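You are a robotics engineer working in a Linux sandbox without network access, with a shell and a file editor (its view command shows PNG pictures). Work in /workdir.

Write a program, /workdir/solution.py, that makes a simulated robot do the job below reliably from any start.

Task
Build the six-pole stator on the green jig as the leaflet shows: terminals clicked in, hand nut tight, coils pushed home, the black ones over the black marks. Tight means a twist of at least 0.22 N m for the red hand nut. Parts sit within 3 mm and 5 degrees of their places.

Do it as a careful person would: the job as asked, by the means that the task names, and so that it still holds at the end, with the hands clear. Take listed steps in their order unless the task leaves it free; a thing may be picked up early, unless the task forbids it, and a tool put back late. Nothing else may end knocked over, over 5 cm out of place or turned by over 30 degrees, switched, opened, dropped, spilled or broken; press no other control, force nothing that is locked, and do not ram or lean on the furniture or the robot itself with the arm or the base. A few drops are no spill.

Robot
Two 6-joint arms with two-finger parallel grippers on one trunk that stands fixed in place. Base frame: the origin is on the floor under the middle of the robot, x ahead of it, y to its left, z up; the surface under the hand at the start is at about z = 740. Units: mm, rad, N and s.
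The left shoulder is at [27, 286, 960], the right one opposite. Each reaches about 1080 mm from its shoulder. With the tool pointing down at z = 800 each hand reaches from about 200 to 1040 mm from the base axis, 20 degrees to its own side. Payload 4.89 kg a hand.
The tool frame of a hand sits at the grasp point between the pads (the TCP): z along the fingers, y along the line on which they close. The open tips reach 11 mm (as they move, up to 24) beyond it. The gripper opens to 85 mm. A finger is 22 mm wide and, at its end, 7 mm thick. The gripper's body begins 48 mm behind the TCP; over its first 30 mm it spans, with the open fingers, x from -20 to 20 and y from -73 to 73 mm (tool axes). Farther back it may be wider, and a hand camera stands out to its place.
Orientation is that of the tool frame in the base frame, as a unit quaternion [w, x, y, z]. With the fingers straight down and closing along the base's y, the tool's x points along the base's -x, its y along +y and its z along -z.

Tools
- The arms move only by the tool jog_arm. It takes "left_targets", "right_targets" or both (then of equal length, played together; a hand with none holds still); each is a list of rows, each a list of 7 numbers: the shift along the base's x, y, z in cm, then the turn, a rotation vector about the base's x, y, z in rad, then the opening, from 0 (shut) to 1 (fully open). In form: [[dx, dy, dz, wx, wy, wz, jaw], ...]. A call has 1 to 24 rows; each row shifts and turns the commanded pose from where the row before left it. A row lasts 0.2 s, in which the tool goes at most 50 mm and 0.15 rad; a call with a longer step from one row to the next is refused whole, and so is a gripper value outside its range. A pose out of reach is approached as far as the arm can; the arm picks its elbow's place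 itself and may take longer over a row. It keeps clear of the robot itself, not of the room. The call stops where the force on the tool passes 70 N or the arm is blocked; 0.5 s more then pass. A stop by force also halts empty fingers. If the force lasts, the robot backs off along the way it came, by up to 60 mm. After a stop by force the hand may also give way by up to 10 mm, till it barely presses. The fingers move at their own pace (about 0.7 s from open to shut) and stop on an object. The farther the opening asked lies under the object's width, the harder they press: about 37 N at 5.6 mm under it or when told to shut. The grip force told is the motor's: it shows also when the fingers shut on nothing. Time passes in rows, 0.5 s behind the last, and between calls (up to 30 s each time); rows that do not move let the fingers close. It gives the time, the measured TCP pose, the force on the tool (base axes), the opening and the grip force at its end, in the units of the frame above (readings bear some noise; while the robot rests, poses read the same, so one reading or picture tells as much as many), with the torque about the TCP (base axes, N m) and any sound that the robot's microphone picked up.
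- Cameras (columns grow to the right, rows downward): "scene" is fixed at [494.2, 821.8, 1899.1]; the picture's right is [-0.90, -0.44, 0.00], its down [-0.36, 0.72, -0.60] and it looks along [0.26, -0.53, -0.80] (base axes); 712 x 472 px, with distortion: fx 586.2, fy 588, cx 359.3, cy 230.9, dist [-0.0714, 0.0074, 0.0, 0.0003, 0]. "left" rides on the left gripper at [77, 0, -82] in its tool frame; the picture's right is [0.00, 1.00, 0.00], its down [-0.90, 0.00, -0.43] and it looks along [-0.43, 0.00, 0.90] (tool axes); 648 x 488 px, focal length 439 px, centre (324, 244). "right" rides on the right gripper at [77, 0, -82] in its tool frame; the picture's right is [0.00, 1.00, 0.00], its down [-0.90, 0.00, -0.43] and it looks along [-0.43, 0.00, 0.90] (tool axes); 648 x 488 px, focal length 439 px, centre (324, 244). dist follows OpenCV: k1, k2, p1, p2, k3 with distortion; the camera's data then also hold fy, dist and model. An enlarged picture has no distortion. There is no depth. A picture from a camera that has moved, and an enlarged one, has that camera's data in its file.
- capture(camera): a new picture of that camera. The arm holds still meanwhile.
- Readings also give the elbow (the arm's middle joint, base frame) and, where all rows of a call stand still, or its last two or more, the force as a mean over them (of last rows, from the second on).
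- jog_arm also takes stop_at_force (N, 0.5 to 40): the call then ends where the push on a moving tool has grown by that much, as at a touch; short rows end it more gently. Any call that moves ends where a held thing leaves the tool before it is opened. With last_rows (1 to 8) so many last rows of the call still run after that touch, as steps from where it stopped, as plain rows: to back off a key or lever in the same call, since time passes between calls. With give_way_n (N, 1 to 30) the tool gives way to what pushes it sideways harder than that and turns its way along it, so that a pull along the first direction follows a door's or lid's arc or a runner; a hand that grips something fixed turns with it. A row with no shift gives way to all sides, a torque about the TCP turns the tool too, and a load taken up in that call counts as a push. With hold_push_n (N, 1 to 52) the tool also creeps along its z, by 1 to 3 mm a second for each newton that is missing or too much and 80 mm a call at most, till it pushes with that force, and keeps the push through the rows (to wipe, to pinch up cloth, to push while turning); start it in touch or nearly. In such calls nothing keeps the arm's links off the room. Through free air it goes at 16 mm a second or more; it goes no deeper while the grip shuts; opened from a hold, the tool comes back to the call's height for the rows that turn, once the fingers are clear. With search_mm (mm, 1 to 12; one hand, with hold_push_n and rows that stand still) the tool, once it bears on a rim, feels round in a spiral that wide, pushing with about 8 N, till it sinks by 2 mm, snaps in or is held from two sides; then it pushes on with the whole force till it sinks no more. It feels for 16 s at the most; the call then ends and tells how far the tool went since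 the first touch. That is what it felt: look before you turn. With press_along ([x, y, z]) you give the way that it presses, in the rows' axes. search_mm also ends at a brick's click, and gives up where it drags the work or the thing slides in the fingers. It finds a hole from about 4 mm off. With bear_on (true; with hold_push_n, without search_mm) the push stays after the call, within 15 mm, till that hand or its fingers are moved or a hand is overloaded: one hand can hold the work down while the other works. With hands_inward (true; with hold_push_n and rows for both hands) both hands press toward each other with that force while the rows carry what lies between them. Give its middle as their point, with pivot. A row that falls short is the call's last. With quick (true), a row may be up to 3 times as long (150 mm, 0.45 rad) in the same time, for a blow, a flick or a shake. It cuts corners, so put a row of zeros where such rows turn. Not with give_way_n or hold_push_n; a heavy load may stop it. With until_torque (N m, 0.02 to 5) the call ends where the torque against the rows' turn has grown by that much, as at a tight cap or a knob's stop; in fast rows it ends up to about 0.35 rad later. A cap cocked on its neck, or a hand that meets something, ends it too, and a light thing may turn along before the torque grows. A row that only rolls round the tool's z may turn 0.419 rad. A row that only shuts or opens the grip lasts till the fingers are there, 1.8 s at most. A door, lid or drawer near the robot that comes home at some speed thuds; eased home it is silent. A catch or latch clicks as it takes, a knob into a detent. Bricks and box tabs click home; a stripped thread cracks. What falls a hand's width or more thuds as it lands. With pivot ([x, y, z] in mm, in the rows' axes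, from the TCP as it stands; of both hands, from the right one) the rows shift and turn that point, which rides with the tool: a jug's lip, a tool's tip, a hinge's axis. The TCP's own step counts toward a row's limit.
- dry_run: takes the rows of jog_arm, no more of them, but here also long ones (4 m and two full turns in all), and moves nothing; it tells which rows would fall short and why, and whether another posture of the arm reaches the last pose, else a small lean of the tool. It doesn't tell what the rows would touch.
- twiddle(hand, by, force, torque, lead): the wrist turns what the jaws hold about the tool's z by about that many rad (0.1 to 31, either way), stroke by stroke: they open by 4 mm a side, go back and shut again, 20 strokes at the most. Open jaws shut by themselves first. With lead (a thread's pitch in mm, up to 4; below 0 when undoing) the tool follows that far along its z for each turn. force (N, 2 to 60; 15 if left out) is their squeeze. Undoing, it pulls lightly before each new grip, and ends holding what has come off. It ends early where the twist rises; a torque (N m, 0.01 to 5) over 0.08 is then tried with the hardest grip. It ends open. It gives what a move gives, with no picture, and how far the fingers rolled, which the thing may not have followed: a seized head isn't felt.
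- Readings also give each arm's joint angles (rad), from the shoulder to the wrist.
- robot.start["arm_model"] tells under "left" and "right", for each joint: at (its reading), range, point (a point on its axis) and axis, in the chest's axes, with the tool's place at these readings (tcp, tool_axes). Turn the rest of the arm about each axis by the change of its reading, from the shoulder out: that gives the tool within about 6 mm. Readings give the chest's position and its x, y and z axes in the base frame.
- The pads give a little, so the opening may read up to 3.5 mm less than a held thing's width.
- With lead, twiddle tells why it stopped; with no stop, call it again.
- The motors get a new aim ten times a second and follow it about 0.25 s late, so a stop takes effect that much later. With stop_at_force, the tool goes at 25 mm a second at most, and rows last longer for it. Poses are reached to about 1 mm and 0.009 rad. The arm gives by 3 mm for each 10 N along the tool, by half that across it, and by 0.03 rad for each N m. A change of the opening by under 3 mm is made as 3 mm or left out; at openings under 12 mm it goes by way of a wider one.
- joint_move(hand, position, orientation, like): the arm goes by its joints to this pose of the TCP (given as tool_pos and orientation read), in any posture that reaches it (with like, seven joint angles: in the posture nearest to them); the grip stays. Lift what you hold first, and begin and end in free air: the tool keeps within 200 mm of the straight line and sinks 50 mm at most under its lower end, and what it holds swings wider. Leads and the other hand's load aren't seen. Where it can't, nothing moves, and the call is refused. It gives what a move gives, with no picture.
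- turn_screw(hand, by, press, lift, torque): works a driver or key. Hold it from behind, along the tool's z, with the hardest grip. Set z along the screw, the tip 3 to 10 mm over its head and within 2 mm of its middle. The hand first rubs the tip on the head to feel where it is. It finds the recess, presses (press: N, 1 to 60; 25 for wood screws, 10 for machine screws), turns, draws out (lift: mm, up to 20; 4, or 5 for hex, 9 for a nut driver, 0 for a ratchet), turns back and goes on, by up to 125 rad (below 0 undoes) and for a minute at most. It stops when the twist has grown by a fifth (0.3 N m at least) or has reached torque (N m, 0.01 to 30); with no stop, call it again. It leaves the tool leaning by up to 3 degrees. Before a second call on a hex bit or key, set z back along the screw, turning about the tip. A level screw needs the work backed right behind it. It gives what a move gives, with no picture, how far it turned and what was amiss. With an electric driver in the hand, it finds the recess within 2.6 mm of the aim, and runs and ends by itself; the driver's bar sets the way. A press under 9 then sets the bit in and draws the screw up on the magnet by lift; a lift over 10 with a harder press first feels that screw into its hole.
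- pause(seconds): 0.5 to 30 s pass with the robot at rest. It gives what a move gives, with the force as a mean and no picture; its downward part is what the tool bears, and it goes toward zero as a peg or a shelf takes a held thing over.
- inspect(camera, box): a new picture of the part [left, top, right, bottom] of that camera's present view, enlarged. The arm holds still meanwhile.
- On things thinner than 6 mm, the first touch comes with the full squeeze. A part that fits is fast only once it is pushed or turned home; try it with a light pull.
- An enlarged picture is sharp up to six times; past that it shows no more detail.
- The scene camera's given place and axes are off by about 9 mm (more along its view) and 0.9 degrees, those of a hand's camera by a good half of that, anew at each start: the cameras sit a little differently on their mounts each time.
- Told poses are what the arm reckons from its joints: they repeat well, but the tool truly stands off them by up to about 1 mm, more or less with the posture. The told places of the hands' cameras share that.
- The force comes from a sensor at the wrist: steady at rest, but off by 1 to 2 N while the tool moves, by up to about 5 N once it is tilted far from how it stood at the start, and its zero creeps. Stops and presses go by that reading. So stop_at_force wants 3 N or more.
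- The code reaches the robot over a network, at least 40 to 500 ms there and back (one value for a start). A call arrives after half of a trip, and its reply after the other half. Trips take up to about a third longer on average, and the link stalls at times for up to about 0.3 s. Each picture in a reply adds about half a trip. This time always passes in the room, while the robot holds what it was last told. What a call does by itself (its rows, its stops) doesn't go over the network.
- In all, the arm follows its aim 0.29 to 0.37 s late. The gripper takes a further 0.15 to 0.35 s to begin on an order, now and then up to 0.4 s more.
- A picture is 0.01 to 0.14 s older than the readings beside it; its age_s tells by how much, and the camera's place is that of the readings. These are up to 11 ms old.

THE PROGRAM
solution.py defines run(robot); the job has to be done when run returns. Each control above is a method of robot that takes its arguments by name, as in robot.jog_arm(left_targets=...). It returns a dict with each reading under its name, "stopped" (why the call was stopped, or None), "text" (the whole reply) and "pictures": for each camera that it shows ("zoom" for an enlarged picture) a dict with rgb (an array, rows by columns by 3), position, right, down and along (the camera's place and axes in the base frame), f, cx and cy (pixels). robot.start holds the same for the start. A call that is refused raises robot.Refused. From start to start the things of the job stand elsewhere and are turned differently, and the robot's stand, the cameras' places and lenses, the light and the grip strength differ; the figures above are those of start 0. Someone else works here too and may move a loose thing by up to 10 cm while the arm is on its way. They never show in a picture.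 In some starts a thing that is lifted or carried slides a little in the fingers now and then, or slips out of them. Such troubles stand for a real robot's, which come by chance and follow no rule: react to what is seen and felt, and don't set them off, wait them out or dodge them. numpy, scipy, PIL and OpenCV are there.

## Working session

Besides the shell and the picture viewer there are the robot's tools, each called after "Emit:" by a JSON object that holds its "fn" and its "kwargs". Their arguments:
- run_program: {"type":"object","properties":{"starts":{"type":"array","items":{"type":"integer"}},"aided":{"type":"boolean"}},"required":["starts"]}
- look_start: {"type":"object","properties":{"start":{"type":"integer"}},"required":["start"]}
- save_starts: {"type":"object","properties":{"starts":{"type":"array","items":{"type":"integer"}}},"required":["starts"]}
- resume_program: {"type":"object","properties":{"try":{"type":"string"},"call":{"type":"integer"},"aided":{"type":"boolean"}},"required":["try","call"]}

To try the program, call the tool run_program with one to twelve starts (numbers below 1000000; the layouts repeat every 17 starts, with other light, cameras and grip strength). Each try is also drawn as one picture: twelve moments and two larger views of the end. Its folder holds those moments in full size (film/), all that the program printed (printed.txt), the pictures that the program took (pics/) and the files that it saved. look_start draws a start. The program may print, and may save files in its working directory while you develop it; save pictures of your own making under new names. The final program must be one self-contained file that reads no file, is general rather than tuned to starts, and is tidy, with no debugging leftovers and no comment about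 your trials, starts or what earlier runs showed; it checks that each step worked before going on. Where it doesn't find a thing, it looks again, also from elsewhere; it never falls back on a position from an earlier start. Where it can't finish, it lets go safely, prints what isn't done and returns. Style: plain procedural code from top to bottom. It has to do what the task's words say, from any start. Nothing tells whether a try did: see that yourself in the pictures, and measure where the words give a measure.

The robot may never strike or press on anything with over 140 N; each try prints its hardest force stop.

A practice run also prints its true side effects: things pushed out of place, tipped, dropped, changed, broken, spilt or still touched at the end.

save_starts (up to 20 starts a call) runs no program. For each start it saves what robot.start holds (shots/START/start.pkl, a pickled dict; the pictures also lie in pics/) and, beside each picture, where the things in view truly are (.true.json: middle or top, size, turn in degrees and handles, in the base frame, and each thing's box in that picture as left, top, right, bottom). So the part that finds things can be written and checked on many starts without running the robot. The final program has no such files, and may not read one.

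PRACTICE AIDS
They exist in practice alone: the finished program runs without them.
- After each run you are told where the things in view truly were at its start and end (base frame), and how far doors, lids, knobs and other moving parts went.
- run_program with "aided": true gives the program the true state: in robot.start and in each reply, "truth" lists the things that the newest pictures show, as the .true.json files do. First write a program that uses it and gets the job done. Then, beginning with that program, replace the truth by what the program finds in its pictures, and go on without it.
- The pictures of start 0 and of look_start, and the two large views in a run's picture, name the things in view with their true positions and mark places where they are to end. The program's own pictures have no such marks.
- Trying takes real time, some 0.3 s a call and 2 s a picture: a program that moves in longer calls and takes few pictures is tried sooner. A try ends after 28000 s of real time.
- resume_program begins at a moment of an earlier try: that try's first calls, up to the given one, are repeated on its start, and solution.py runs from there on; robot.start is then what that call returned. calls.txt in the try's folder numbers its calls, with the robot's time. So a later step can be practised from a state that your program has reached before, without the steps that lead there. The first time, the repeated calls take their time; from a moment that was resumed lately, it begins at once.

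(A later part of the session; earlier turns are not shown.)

Emit:
{"fn": "run_program", "kwargs": {"starts": [0,1,2,3,4,5,6,15,16], "aided": true}}

```text
start 0: the program ran to its end; ended at 2577 s after 934 calls; force stops 0; side effects: none; picture: runs/023_start0/film.png
truly, at the start (base frame, mm): lamination pack middle [790.0, 285.0, 756.0], turned -78.0 degrees; lamination pack middle [820.0, 430.0, 756.0], turned -110.0 degrees; lamination pack middle [940.0, 345.0, 756.0], turned -82.0 degrees; copper rivet middle [923.0, 127.0, 752.0], turned 12.0 degrees; copper rivet middle [985.0, 36.0, 752.0], turned 134.0 degrees; copper rivet middle [732.0, 189.0, 752.0], turned 177.0 degrees; copper coil middle [795.0, -59.0, 754.0], turned -180.0 degrees; copper coil middle [715.0, 68.0, 754.0], turned 167.0 degrees; black coil middle [718.0, -260.0, 754.0], turned -88.0 degrees; copper coil middle [884.0, 235.0, 754.0], turned -149.0 degrees; copper coil middle [807.0, -168.0, 754.0], turned 84.0 degrees; black coil middle [1032.0, -149.0, 754.0], turned 109.0 degrees; terminal plate middle [855.0, -260.0, 757.0], turned -75.0 degrees; clamp collar middle [847.0, -7.0, 750.0], turned 55.0 degrees; brass terminal middle [705.0, -144.0, 744.0], turned -64.0 degrees; brass terminal middle [799.0, -121.0, 744.0], turned 44.0 degrees
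truly, at the end (base frame, mm): lamination pack middle [820.0, 100.0, 787.0], turned -90.0 degrees; lamination pack middle [820.0, 100.0, 782.0], turned -90.0 degrees; lamination pack middle [820.0, 100.0, 791.0], turned 90.0 degrees; copper rivet middle [809.0, 118.0, 786.0], turned -46.0 degrees; copper rivet middle [841.0, 100.0, 786.0], turned 76.0 degrees; copper rivet middle [809.0, 81.0, 786.0], turned 50.0 degrees; copper coil middle [787.0, 119.0, 786.0], turned 150.0 degrees; copper coil middle [853.0, 81.0, 786.0], turned 150.0 degrees; black coil middle [820.0, 138.0, 786.0], turned -90.0 degrees; copper coil middle [787.0, 81.0, 786.0], turned -150.0 degrees; copper coil middle [853.0, 119.0, 786.0], turned -150.0 degrees; black coil middle [820.0, 62.0, 786.0], turned 90.0 degrees; terminal plate middle [820.0, 100.0, 797.0], turned -90.0 degrees; clamp collar middle [820.0, 100.0, 810.0], turned 94.0 degrees; brass terminal middle [830.0, 118.0, 804.0], turned -77.0 degrees; brass terminal middle [798.0, 100.0, 804.0], turned -177.0 degrees
The stator is built.

start 1: the program ran to its end; ended at 1560 s after 620 calls; force stops 0; side effects: none; picture: runs/023_start1/film.png
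truly, at the start (base frame, mm): lamination pack middle [640.0, 185.0, 756.0], turned -78.0 degrees; lamination pack middle [670.0, 330.0, 756.0], turned -110.0 degrees; lamination pack middle [790.0, 245.0, 756.0], turned -82.0 degrees; copper rivet middle [766.0, 147.0, 752.0], turned 19.0 degrees; copper rivet middle [714.0, -83.0, 752.0], turned 23.0 degrees; copper rivet middle [622.0, -83.0, 752.0], turned 18.0 degrees; copper coil middle [842.0, -338.0, 754.0], turned 136.0 degrees; copper coil middle [804.0, -62.0, 754.0], turned -41.0 degrees; black coil middle [515.0, -229.0, 754.0], turned 169.0 degrees; copper coil middle [561.0, -64.0, 754.0], turned 122.0 degrees; copper coil middle [705.0, -218.0, 754.0], turned 1.0 degrees; black coil middle [844.0, -10.0, 754.0], turned 129.0 degrees; terminal plate middle [705.0, -360.0, 757.0], turned -75.0 degrees; clamp collar middle [458.0, -46.0, 750.0], turned -123.0 degrees; brass terminal middle [617.0, -232.0, 744.0], turned -27.0 degrees; brass terminal middle [543.0, 14.0, 744.0], turned 83.0 degrees
truly, at the end (base frame, mm): copper coil middle [842.0, -338.0, 754.0], turned 136.0 degrees; black coil middle [502.0, -234.0, 754.0], turned 160.0 degrees; magnet cage middle [670.0, -750.0, 753.0], turned -90.0 degrees
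Not done: terminal, collar, nut, black coil, black coil, copper coil, copper coil, copper coil, copper coil

start 2: the program ran to its end; ended at 2515 s after 897 calls; force stops 0; side effects: none; picture: runs/023_start2/film.png
truly, at the start (base frame, mm): lamination pack middle [690.0, 235.0, 756.0], turned -78.0 degrees; lamination pack middle [720.0, 380.0, 756.0], turned -110.0 degrees; lamination pack middle [840.0, 295.0, 756.0], turned -82.0 degrees; copper rivet middle [839.0, -228.0, 752.0], turned -44.0 degrees; copper rivet middle [511.0, -6.0, 752.0], turned -69.0 degrees; copper rivet middle [827.0, 2.0, 752.0], turned 179.0 degrees; copper coil middle [750.0, -207.0, 754.0], turned 130.0 degrees; copper coil middle [602.0, 132.0, 754.0], turned -28.0 degrees; black coil middle [882.0, -229.0, 754.0], turned -33.0 degrees; copper coil middle [816.0, 203.0, 754.0], turned 114.0 degrees; copper coil middle [605.0, 29.0, 754.0], turned -94.0 degrees; black coil middle [674.0, -228.0, 754.0], turned -161.0 degrees; terminal plate middle [755.0, -310.0, 757.0], turned -75.0 degrees; clamp collar middle [692.0, -120.0, 750.0], turned -18.0 degrees; brass terminal middle [838.0, 39.0, 744.0], turned -17.0 degrees; brass terminal middle [741.0, 143.0, 744.0], turned -60.0 degrees
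truly, at the end (base frame, mm): lamination pack middle [720.0, 50.0, 791.0], turned -90.0 degrees; lamination pack middle [720.0, 50.0, 782.0], turned -90.0 degrees; lamination pack middle [720.0, 50.0, 787.0], turned -90.0 degrees; copper rivet middle [709.0, 32.0, 786.0], turned -14.0 degrees; copper rivet middle [709.0, 68.0, 786.0], turned 172.0 degrees; copper coil middle [753.0, 31.0, 786.0], turned 150.0 degrees; copper coil middle [687.0, 31.0, 786.0], turned -150.0 degrees; black coil middle [720.0, 12.0, 786.0], turned 90.0 degrees; copper coil middle [686.0, 69.0, 786.0], turned 150.0 degrees; terminal plate middle [720.0, 50.0, 797.0], turned -90.0 degrees; clamp collar middle [720.0, 50.0, 810.0], turned 2.0 degrees; brass terminal middle [698.0, 50.0, 804.0], turned 90.0 degrees; brass terminal middle [730.0, 31.0, 804.0], turned 152.0 degrees; red hand nut middle [720.0, 50.0, 830.0], turned -28.0 degrees; magnet cage middle [720.0, -700.0, 753.0], turned -90.0 degrees
The stator is built.

start 3: the program ran to its end; ended at 2339 s after 889 calls; force stops 0; side effects: none; picture: runs/023_start3/film.png
truly, at the start (base frame, mm): lamination pack middle [640.0, 185.0, 756.0], turned -78.0 degrees; lamination pack middle [670.0, 330.0, 756.0], turned -110.0 degrees; lamination pack middle [790.0, 245.0, 756.0], turned -82.0 degrees; copper rivet middle [778.0, -20.0, 752.0], turned 142.0 degrees; copper rivet middle [858.0, 110.0, 757.0], turned -61.0 degrees; copper rivet middle [845.0, -7.0, 752.0], turned 42.0 degrees; copper coil middle [651.0, -273.0, 754.0], turned 6.0 degrees; copper coil middle [454.0, -238.0, 754.0], turned 157.0 degrees; black coil middle [593.0, -251.0, 754.0], turned 35.0 degrees; copper coil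 middle [741.0, -290.0, 754.0], turned -69.0 degrees; copper coil middle [843.0, -179.0, 754.0], turned -4.0 degrees; black coil middle [792.0, -430.0, 754.0], turned 64.0 degrees; terminal plate middle [705.0, -360.0, 757.0], turned -75.0 degrees; clamp collar middle [897.0, -319.0, 750.0], turned 134.0 degrees; brass terminal middle [470.0, -178.0, 744.0], turned 72.0 degrees; brass terminal middle [537.0, -322.0, 744.0], turned -59.0 degrees
truly, at the end (base frame, mm): lamination pack middle [670.0, 0.0, 791.0], turned -90.0 degrees; lamination pack middle [670.0, 0.0, 782.0], turned -90.0 degrees; lamination pack middle [670.0, 0.0, 787.0], turned -90.0 degrees; copper rivet middle [659.0, 19.0, 786.0], turned -75.0 degrees; copper rivet middle [659.0, -18.0, 786.0], turned 104.0 degrees; copper coil middle [703.0, 19.0, 786.0], turned 30.0 degrees; copper coil middle [637.0, -18.0, 786.0], turned 30.0 degrees; black coil middle [670.0, -38.0, 786.0], turned -90.0 degrees; copper coil middle [637.0, 19.0, 786.0], turned -30.0 degrees; copper coil middle [704.0, -18.0, 786.0], turned -30.0 degrees; black coil middle [670.0, 38.0, 786.0], turned 90.0 degrees; terminal plate middle [670.0, 0.0, 797.0], turned -90.0 degrees; clamp collar middle [671.0, 0.0, 810.0], turned 167.0 degrees; brass terminal middle [648.0, 0.0, 804.0], turned 153.0 degrees; brass terminal middle [681.0, 19.0, 804.0], turned -104.0 degrees; red hand nut middle [670.0, 0.0, 830.0], turned 40.0 degrees
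The stator is built.

start 4: the program ran to its end; ended at 2736 s after 1055 calls; force stops 0; side effects: none; picture: runs/023_start4/film.png
truly, at the start (base frame, mm): lamination pack middle [690.0, 235.0, 756.0], turned -78.0 degrees; lamination pack middle [720.0, 380.0, 756.0], turned -110.0 degrees; lamination pack middle [840.0, 295.0, 756.0], turned -82.0 degrees; copper rivet middle [896.0, 101.0, 757.0], turned -117.0 degrees; copper rivet middle [635.0, 107.0, 752.0], turned -28.0 degrees; copper rivet middle [749.0, -143.0, 752.0], turned 78.0 degrees; copper coil middle [595.0, -31.0, 754.0], turned -125.0 degrees; copper coil middle [513.0, -116.0, 754.0], turned 58.0 degrees; black coil middle [915.0, -313.0, 754.0], turned 13.0 degrees; copper coil middle [567.0, 111.0, 754.0], turned 80.0 degrees; copper coil middle [874.0, -45.0, 754.0], turned -57.0 degrees; black coil middle [742.0, -233.0, 754.0], turned 49.0 degrees; terminal plate middle [755.0, -310.0, 757.0], turned -75.0 degrees; clamp collar middle [635.0, -125.0, 750.0], turned 127.0 degrees; brass terminal middle [935.0, -155.0, 744.0], turned 40.0 degrees; brass terminal middle [674.0, -72.0, 744.0], turned 160.0 degrees
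truly, at the end (base frame, mm): lamination pack middle [720.0, 50.0, 787.0], turned -90.0 degrees; lamination pack middle [720.0, 50.0, 782.0], turned -90.0 degrees; lamination pack middle [720.0, 50.0, 791.0], turned -90.0 degrees; copper rivet middle [709.0, 31.0, 786.0], turned -161.0 degrees; copper rivet middle [709.0, 68.0, 786.0], turned -164.0 degrees; copper rivet middle [741.0, 49.0, 786.0], turned -150.0 degrees; copper coil middle [753.0, 69.0, 786.0], turned -150.0 degrees; copper coil middle [754.0, 31.0, 786.0], turned 150.0 degrees; black coil middle [721.0, 88.0, 786.0], turned 90.0 degrees; copper coil middle [687.0, 68.0, 786.0], turned 150.0 degrees; copper coil middle [687.0, 31.0, 786.0], turned 30.0 degrees; black coil middle [721.0, 12.0, 786.0], turned 90.0 degrees; terminal plate middle [720.0, 50.0, 797.0], turned -90.0 degrees; clamp collar middle [720.0, 50.0, 810.0], turned 150.0 degrees; brass terminal middle [731.0, 31.0, 804.0], turned 110.0 degrees; brass terminal middle [698.0, 50.0, 804.0], turned 167.0 degrees
The stator is built.

start 5: the program ran to its end; ended at 2371 s after 810 calls; force stops 0; side effects: none; picture: runs/023_start5/film.png
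truly, at the start (base frame, mm): lamination pack middle [690.0, 335.0, 756.0], turned -78.0 degrees; lamination pack middle [720.0, 480.0, 756.0], turned -110.0 degrees; lamination pack middle [840.0, 395.0, 756.0], turned -82.0 degrees; copper rivet middle [747.0, -5.0, 752.0], turned -129.0 degrees; copper rivet middle [612.0, 204.0, 752.0], turned 101.0 degrees; copper rivet middle [829.0, 126.0, 752.0], turned 1.0 degrees; copper coil middle [590.0, 39.0, 754.0], turned 23.0 degrees; copper coil middle [889.0, -151.0, 754.0], turned 53.0 degrees; black coil middle [665.0, -82.0, 754.0], turned -24.0 degrees; copper coil middle [856.0, -269.0, 754.0], turned -5.0 degrees; copper coil middle [599.0, 253.0, 754.0], turned -123.0 degrees; black coil middle [939.0, -148.0, 754.0], turned -59.0 degrees; terminal plate middle [753.0, -211.0, 757.0], turned -79.0 degrees; clamp collar middle [853.0, 67.0, 750.0], turned -12.0 degrees; brass terminal middle [705.0, -10.0, 744.0], turned 146.0 degrees; brass terminal middle [742.0, 43.0, 744.0], turned -124.0 degrees
truly, at the end (base frame, mm): lamination pack middle [720.0, 150.0, 787.0], turned -90.0 degrees; lamination pack middle [720.0, 150.0, 782.0], turned -90.0 degrees; lamination pack middle [720.0, 150.0, 791.0], turned -90.0 degrees; copper rivet middle [709.0, 168.0, 786.0], turned -140.0 degrees; copper rivet middle [741.0, 150.0, 786.0], turned 83.0 degrees; copper rivet middle [709.0, 132.0, 786.0], turned 44.0 degrees; copper coil middle [754.0, 131.0, 786.0], turned -30.0 degrees; copper coil middle [687.0, 168.0, 786.0], turned -30.0 degrees; black coil middle [720.0, 112.0, 786.0], turned -90.0 degrees; copper coil middle [687.0, 131.0, 786.0], turned 30.0 degrees; copper coil middle [753.0, 169.0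, 786.0], turned -150.0 degrees; black coil middle [721.0, 188.0, 786.0], turned -90.0 degrees; terminal plate middle [720.0, 150.0, 797.0], turned -90.0 degrees; clamp collar middle [721.0, 150.0, 810.0], turned -30.0 degrees; brass terminal middle [698.0, 150.0, 804.0], turned -55.0 degrees; brass terminal middle [731.0, 131.0, 804.0], turned -13.0 degrees
The stator is built.

start 6: the program ran to its end; ended at 758 s after 216 calls; force stops 0; side effects: none; picture: runs/023_start6/film.png
truly, at the start (base frame, mm): lamination pack middle [740.0, 185.0, 756.0], turned -78.0 degrees; lamination pack middle [770.0, 330.0, 756.0], turned -110.0 degrees; lamination pack middle [890.0, 245.0, 756.0], turned -82.0 degrees; copper rivet middle [702.0, -211.0, 752.0], turned 39.0 degrees; copper rivet middle [844.0, 106.0, 752.0], turned 48.0 degrees; copper rivet middle [932.0, 163.0, 752.0], turned -130.0 degrees; copper coil middle [877.0, -349.0, 754.0], turned -117.0 degrees; copper coil middle [977.0, -246.0, 754.0], turned 74.0 degrees; black coil middle [695.0, -335.0, 754.0], turned -147.0 degrees; copper coil middle [568.0, 61.0, 754.0], turned 139.0 degrees; copper coil middle [915.0, -9.0, 754.0], turned -173.0 degrees; black coil middle [904.0, -71.0, 754.0], turned 100.0 degrees; terminal plate middle [805.0, -360.0, 757.0], turned -75.0 degrees; clamp collar middle [788.0, -129.0, 750.0], turned -78.0 degrees; brass terminal middle [984.0, -332.0, 744.0], turned -172.0 degrees; brass terminal middle [877.0, 4.0, 744.0], turned 64.0 degrees
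truly, at the end (base frame, mm): lamination pack middle [770.0, 0.0, 787.0], turned -90.0 degrees; lamination pack middle [770.0, -1.0, 782.0], turned -92.0 degrees; lamination pack middle [927.0, 41.0, 754.0], turned -87.0 degrees; copper rivet middle [702.0, -211.0, 752.0], turned 39.0 degrees; copper rivet middle [932.0, 163.0, 752.0], turned -130.0 degrees; copper coil middle [877.0, -349.0, 754.0], turned -117.0 degrees; copper coil middle [977.0, -246.0, 754.0], turned 74.0 degrees; black coil middle [695.0, -335.0, 754.0], turned -147.0 degrees; copper coil middle [910.0, -10.0, 754.0], turned -165.0 degrees; black coil middle [904.0, -71.0, 754.0], turned 100.0 degrees; terminal plate middle [805.0, -360.0, 757.0], turned -75.0 degrees; clamp collar middle [788.0, -129.0, 750.0], turned -78.0 degrees; brass terminal middle [984.0, -332.0, 744.0], turned -172.0 degrees; brass terminal middle [877.0, 4.0, 744.0], turned 64.0 degrees; brass terminal middle [858.0, -95.0, 746.0], turned -30.0 degrees; red hand nut middle [1044.0, -322.0, 750.0], turned 172.0 degrees
Not done: pack, rivet, rivet, rivet, plate, terminal, terminal, terminal, collar, nut, black coil, black coil, copper coil, copper coil, copper coil, copper coil

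start 15: the program ran to its end; ended at 1776 s after 456 calls; force stops 0; side effects: none; picture: runs/023_start15/film.png
truly, at the start (base frame, mm): lamination pack middle [740.0, 335.0, 756.0], turned -78.0 degrees; lamination pack middle [770.0, 480.0, 756.0], turned -110.0 degrees; lamination pack middle [890.0, 395.0, 756.0], turned -82.0 degrees; copper rivet middle [878.0, 182.0, 752.0], turned -126.0 degrees; copper rivet middle [670.0, 163.0, 752.0], turned 136.0 degrees; copper rivet middle [908.0, 141.0, 752.0], turned -95.0 degrees; copper coil middle [744.0, -59.0, 754.0], turned -78.0 degrees; copper coil middle [598.0, -5.0, 754.0], turned -87.0 degrees; black coil middle [687.0, -112.0, 754.0], turned 137.0 degrees; copper coil middle [653.0, 12.0, 754.0], turned 160.0 degrees; copper coil middle [825.0, -284.0, 754.0], turned 96.0 degrees; black coil middle [886.0, -177.0, 754.0], turned 169.0 degrees; terminal plate middle [805.0, -210.0, 757.0], turned -75.0 degrees; clamp collar middle [899.0, 98.0, 750.0], turned -137.0 degrees; brass terminal middle [646.0, 119.0, 744.0], turned -89.0 degrees; brass terminal middle [636.0, 195.0, 744.0], turned -89.0 degrees
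truly, at the end (base frame, mm): lamination pack middle [770.0, 150.0, 787.0], turned -89.0 degrees; lamination pack middle [770.0, 150.0, 782.0], turned -89.0 degrees; lamination pack middle [770.0, 150.0, 791.0], turned -90.0 degrees; copper rivet middle [791.0, 150.0, 786.0], turned -157.0 degrees; copper rivet middle [802.0, 154.0, 756.0], turned -146.0 degrees; copper rivet middle [759.0, 168.0, 786.0], turned -126.0 degrees; copper coil middle [744.0, -59.0, 754.0], turned -78.0 degrees; copper coil middle [598.0, -5.0, 754.0], turned -87.0 degrees; black coil middle [687.0, -112.0, 754.0], turned 137.0 degrees; copper coil middle [653.0, 12.0, 754.0], turned 160.0 degrees; copper coil middle [825.0, -284.0, 754.0], turned 96.0 degrees; black coil middle [886.0, -177.0, 754.0], turned 169.0 degrees; terminal plate middle [805.0, -210.0, 757.0], turned -75.0 degrees; clamp collar middle [926.0, 78.0, 750.0], turned 156.0 degrees; brass terminal middle [646.0, 119.0, 744.0], turned -89.0 degrees; brass terminal middle [636.0, 195.0, 744.0], turned -89.0 degrees
Not done: rivet, plate, terminal, terminal, terminal, collar, nut, black coil, black coil, copper coil, copper coil, copper coil, copper coil

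start 16: the program ran to its end; ended at 1791 s after 691 calls; force stops 0; side effects: none; picture: runs/023_start16/film.png
truly, at the start (base frame, mm): lamination pack middle [640.0, 235.0, 756.0], turned -78.0 degrees; lamination pack middle [670.0, 380.0, 756.0], turned -110.0 degrees; lamination pack middle [790.0, 295.0, 756.0], turned -82.0 degrees; copper rivet middle [895.0, 358.0, 752.0], turned -24.0 degrees; copper rivet middle [782.0, 449.0, 752.0], turned 179.0 degrees; copper rivet middle [535.0, -41.0, 752.0], turned -70.0 degrees; copper coil middle [550.0, -119.0, 754.0], turned 147.0 degrees; copper coil middle [614.0, -265.0, 754.0], turned -107.0 degrees; black coil middle [550.0, -1.0, 754.0], turned -112.0 degrees; copper coil middle [482.0, -258.0, 754.0], turned -73.0 degrees; copper coil middle [684.0, -158.0, 754.0], turned -177.0 degrees; black coil middle [673.0, -65.0, 754.0], turned 135.0 degrees; terminal plate middle [705.0, -310.0, 757.0], turned -75.0 degrees; clamp collar middle [635.0, -391.0, 750.0], turned 173.0 degrees; brass terminal middle [802.0, -7.0, 744.0], turned -167.0 degrees; brass terminal middle [804.0, 88.0, 749.0], turned -7.0 degrees
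truly, at the end (base frame, mm): copper coil middle [614.0, -265.0, 754.0], turned -107.0 degrees; copper coil middle [482.0, -258.0, 754.0], turned -73.0 degrees; copper coil middle [684.0, -158.0, 754.0], turned -177.0 degrees; clamp collar middle [635.0, -391.0, 750.0], turned 173.0 degrees; red hand nut middle [614.0, -155.0, 750.0], turned 115.0 degrees; magnet cage middle [670.0, -700.0, 753.0], turned -90.0 degrees
Not done: terminal, collar, nut, black coil, black coil, copper coil, copper coil, copper coil, copper coil
```

```bash
cd /workdir; ls; ls runs | tail -30; wc -l src/*.py; python3 dev/sum.py runs/023_start1/ runs/023_start16/ | grep -v "stops so far" | grep -v "build pl/" | head -150
```

```text
dev
pics
runs
shots
solution.py
src
start0
016_start0
016_start1
016_start12
016_start2
016_start3
016_start4
016_start5
016_start6
017_start10
017_start11
017_start12
017_start13
017_start14
017_start7
017_start8
017_start9
018_start7
019_start7
020_start7
021_start11
022_start11
023_start0
023_start1
023_start15
023_start16
023_start2
023_start3
023_start4
023_start5
023_start6
   238 src/a_geom.py
   154 src/b_parts.py
   172 src/c_fit.py
   201 src/d_arm.py
   107 src/e_survey.py
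   520 src/f_find.py
   272 src/g_plan.py
   178 src/h_handle.py
   304 src/i_build.py
  2146 total
== runs/023_start1/ Not done: terminal, collar, nut, black coil, black coil, copper coil, copper coil, copper coil, copper coil
 L46 [0:pack] ! dropping pack [-14. -21.  99.]
 L56 [0:pack] < seated_gap None cpu0
 L63 [0:pack] < seated_gap None cpu0
 L70 [0:pack] < seated_gap None cpu0
 L77 [0:pack] < seated_gap None cpu0
 L78 [0:pack] < finish False cpu1
 L79 [0:pack] > search pack [656.36 -23.   880.13] t=205.8 call=84
 L83 [0:pack] < examine None cpu6
 L84 [0:pack] < stray_on_work None cpu20
 L98 [0:pack] < pick_up False cpu0
 L99 [0:pack] > search pack [ 553.09 -239.25  745.43] t=293.0 call=111
 L235 [3:rivet] ! dropping rivet [18. -3. 99.]
 L245 [3:rivet] < seated_gap None cpu0
 L252 [3:rivet] < seated_gap None cpu0
 L259 [3:rivet] < seated_gap None cpu0
 L266 [3:rivet] < seated_gap None cpu0
 L267 [3:rivet] < finish False cpu1
 L268 [3:rivet] > search rivet [688.21  -5.58 880.08] t=555.8 call=218
 L278 [3:rivet] < stray_on_work <rivet [699.6   4.8 796.6] up[0.99 0.   0.15] s1.00 rise0.00> cpu17
 L288 [3:rivet] ! plan <rivet [699.6   4.8 796.6] up[0.99 0.   0.15] s1.00 rise0.00> rel [29.  7. 15.] shift pl/0230.pkl
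 L290 [3:rivet] < pick_up False cpu0
 L291 [3:rivet] > search rivet [699.6    4.84 796.64] t=608.0 call=232
 L301 [3:rivet] < stray_on_work <rivet [699.2   5.5 798.5] up[0.99 0.   0.15] s1.00 rise0.00> cpu18
 L311 [3:rivet] ! plan <rivet [699.2   5.5 798.5] up[0.99 0.   0.15] s1.00 rise0.00> rel [29.  8. 17.] shift pl/0244.pkl
 L439 [5:rivet] ! dropping rivet [  5. -56.  99.]
 L442 [5:rivet] > search rivet [675.03 -57.69 880.09] t=858.3 call=331
 L452 [5:rivet] < stray_on_work <rivet [ 671.4 -109.4  745.4] up[ 0.99 -0.    0.15] s1.00 rise-0.67> cpu18
 L475 [5:rivet] #359 jog_arm left pos[500.1, 38.2, 890.4] open 21.2 row 1 right: the held thing left the tool
 L478 [5:rivet] < hand_over False cpu0
 L479 [5:rivet] > search rivet [499.9    2.91 858.27] t=946.1 call=362
 L767 [9:terminal] > search terminal t=1342.5 call=527
 L770 [9:terminal] < stray_on_work None cpu1
 L772 [9:terminal] < examine None cpu2
 L774 [9:terminal] < examine None cpu2
 L775 [9:terminal] < search None cpu33
 L776 [9:terminal] < do_step False cpu33
== runs/023_start16/ Not done: terminal, collar, nut, black coil, black coil, copper coil, copper coil, copper coil, copper coil
 L46 [0:pack] ! dropping pack [-17.  37.  99.]
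 L49 [0:pack] > search pack [653.96  86.07 879.96] t=179.0 call=72
 L57 [0:pack] < stray_on_work <pack [602.2 133.8 753.3] up[ 0.18 -0.06  0.98] s1.00 rise-0.51> cpu57
 L398 [7:terminal] ! dropping terminal [ 37. -56.  99.]
 L399 [7:terminal] #276 jog_arm left pos[705.9, -6.6, 900.8] open 16.3 None heard: thud
 L401 [7:terminal] > search terminal [706.75  -7.84 881.16] t=701.3 call=277
 L421 [7:terminal] < examine None cpu8
 L440 [7:terminal] < examine None cpu8
 L441 [7:terminal] < stray_on_work None cpu28
 L457 [7:terminal] < examine None cpu7
 L588 [8:terminal] < seated_gap None cpu0
 L595 [8:terminal] < seated_gap None cpu0
 L602 [8:terminal] < seated_gap None cpu0
 L609 [8:terminal] < seated_gap None cpu0
 L616 [8:terminal] < seated_gap None cpu0
 L617 [8:terminal] < finish False cpu1
 L618 [8:terminal] > search terminal [670.85  49.04 781.11] t=996.7 call=385
 L628 [8:terminal] < stray_on_work <terminal [680.8  89.5 757.5] up[1. 0. 0.] s1.00 rise0.55> cpu18
 L647 [8:terminal] < best_nudge {} cpu20
 L648 [8:terminal] ! plan <terminal [680.8  89.5 757.5] up[1. 0. 0.] s1.00 rise0.55> rel [ 10.  40. -24.] nudge pl/0397.pkl
 L649 [8:terminal] > nudge <terminal [680.8  89.5 757.5] up[1. 0. 0.] s1.00 rise0.55> {} t=1038.4 call=397
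 L654 [8:terminal] > search terminal [659.83 125.91 757.51] t=1087.4 call=401
 L664 [8:terminal] < stray_on_work <terminal [660.8 120.2 757.5] up[ 1. -0.  0.] s1.00 rise-0.33> cpu18
 L751 [9:terminal] < pick_up False cpu0
 L752 [9:terminal] > search terminal [710.68  -3.84 761.72] t=1246.3 call=457
 L755 [9:terminal] < stray_on_work None cpu1
 L771 [9:terminal] < examine None cpu6
 L772 [9:terminal] < search None cpu14
 L773 [9:terminal] > search terminal t=1324.4 call=485
 L776 [9:terminal] < stray_on_work None cpu1
 L788 [9:terminal] < examine None cpu5
 L790 [9:terminal] < examine None cpu2
 L792 [9:terminal] < examine None cpu2
 L793 [9:terminal] < search None cpu41
 L808 [9:terminal] < examine None cpu6
 L809 [9:terminal] > search terminal t=1540.8 call=583
 L827 [9:terminal] < examine None cpu7
 L830 [9:terminal] < stray_on_work None cpu1
 L841 [9:terminal] < examine None cpu4
 L843 [9:terminal] < examine None cpu2
 L845 [9:terminal] < examine None cpu2
 L847 [9:terminal] < examine None cpu2
 L848 [9:terminal] < search None cpu47
 L849 [9:terminal] < do_step False cpu117
```

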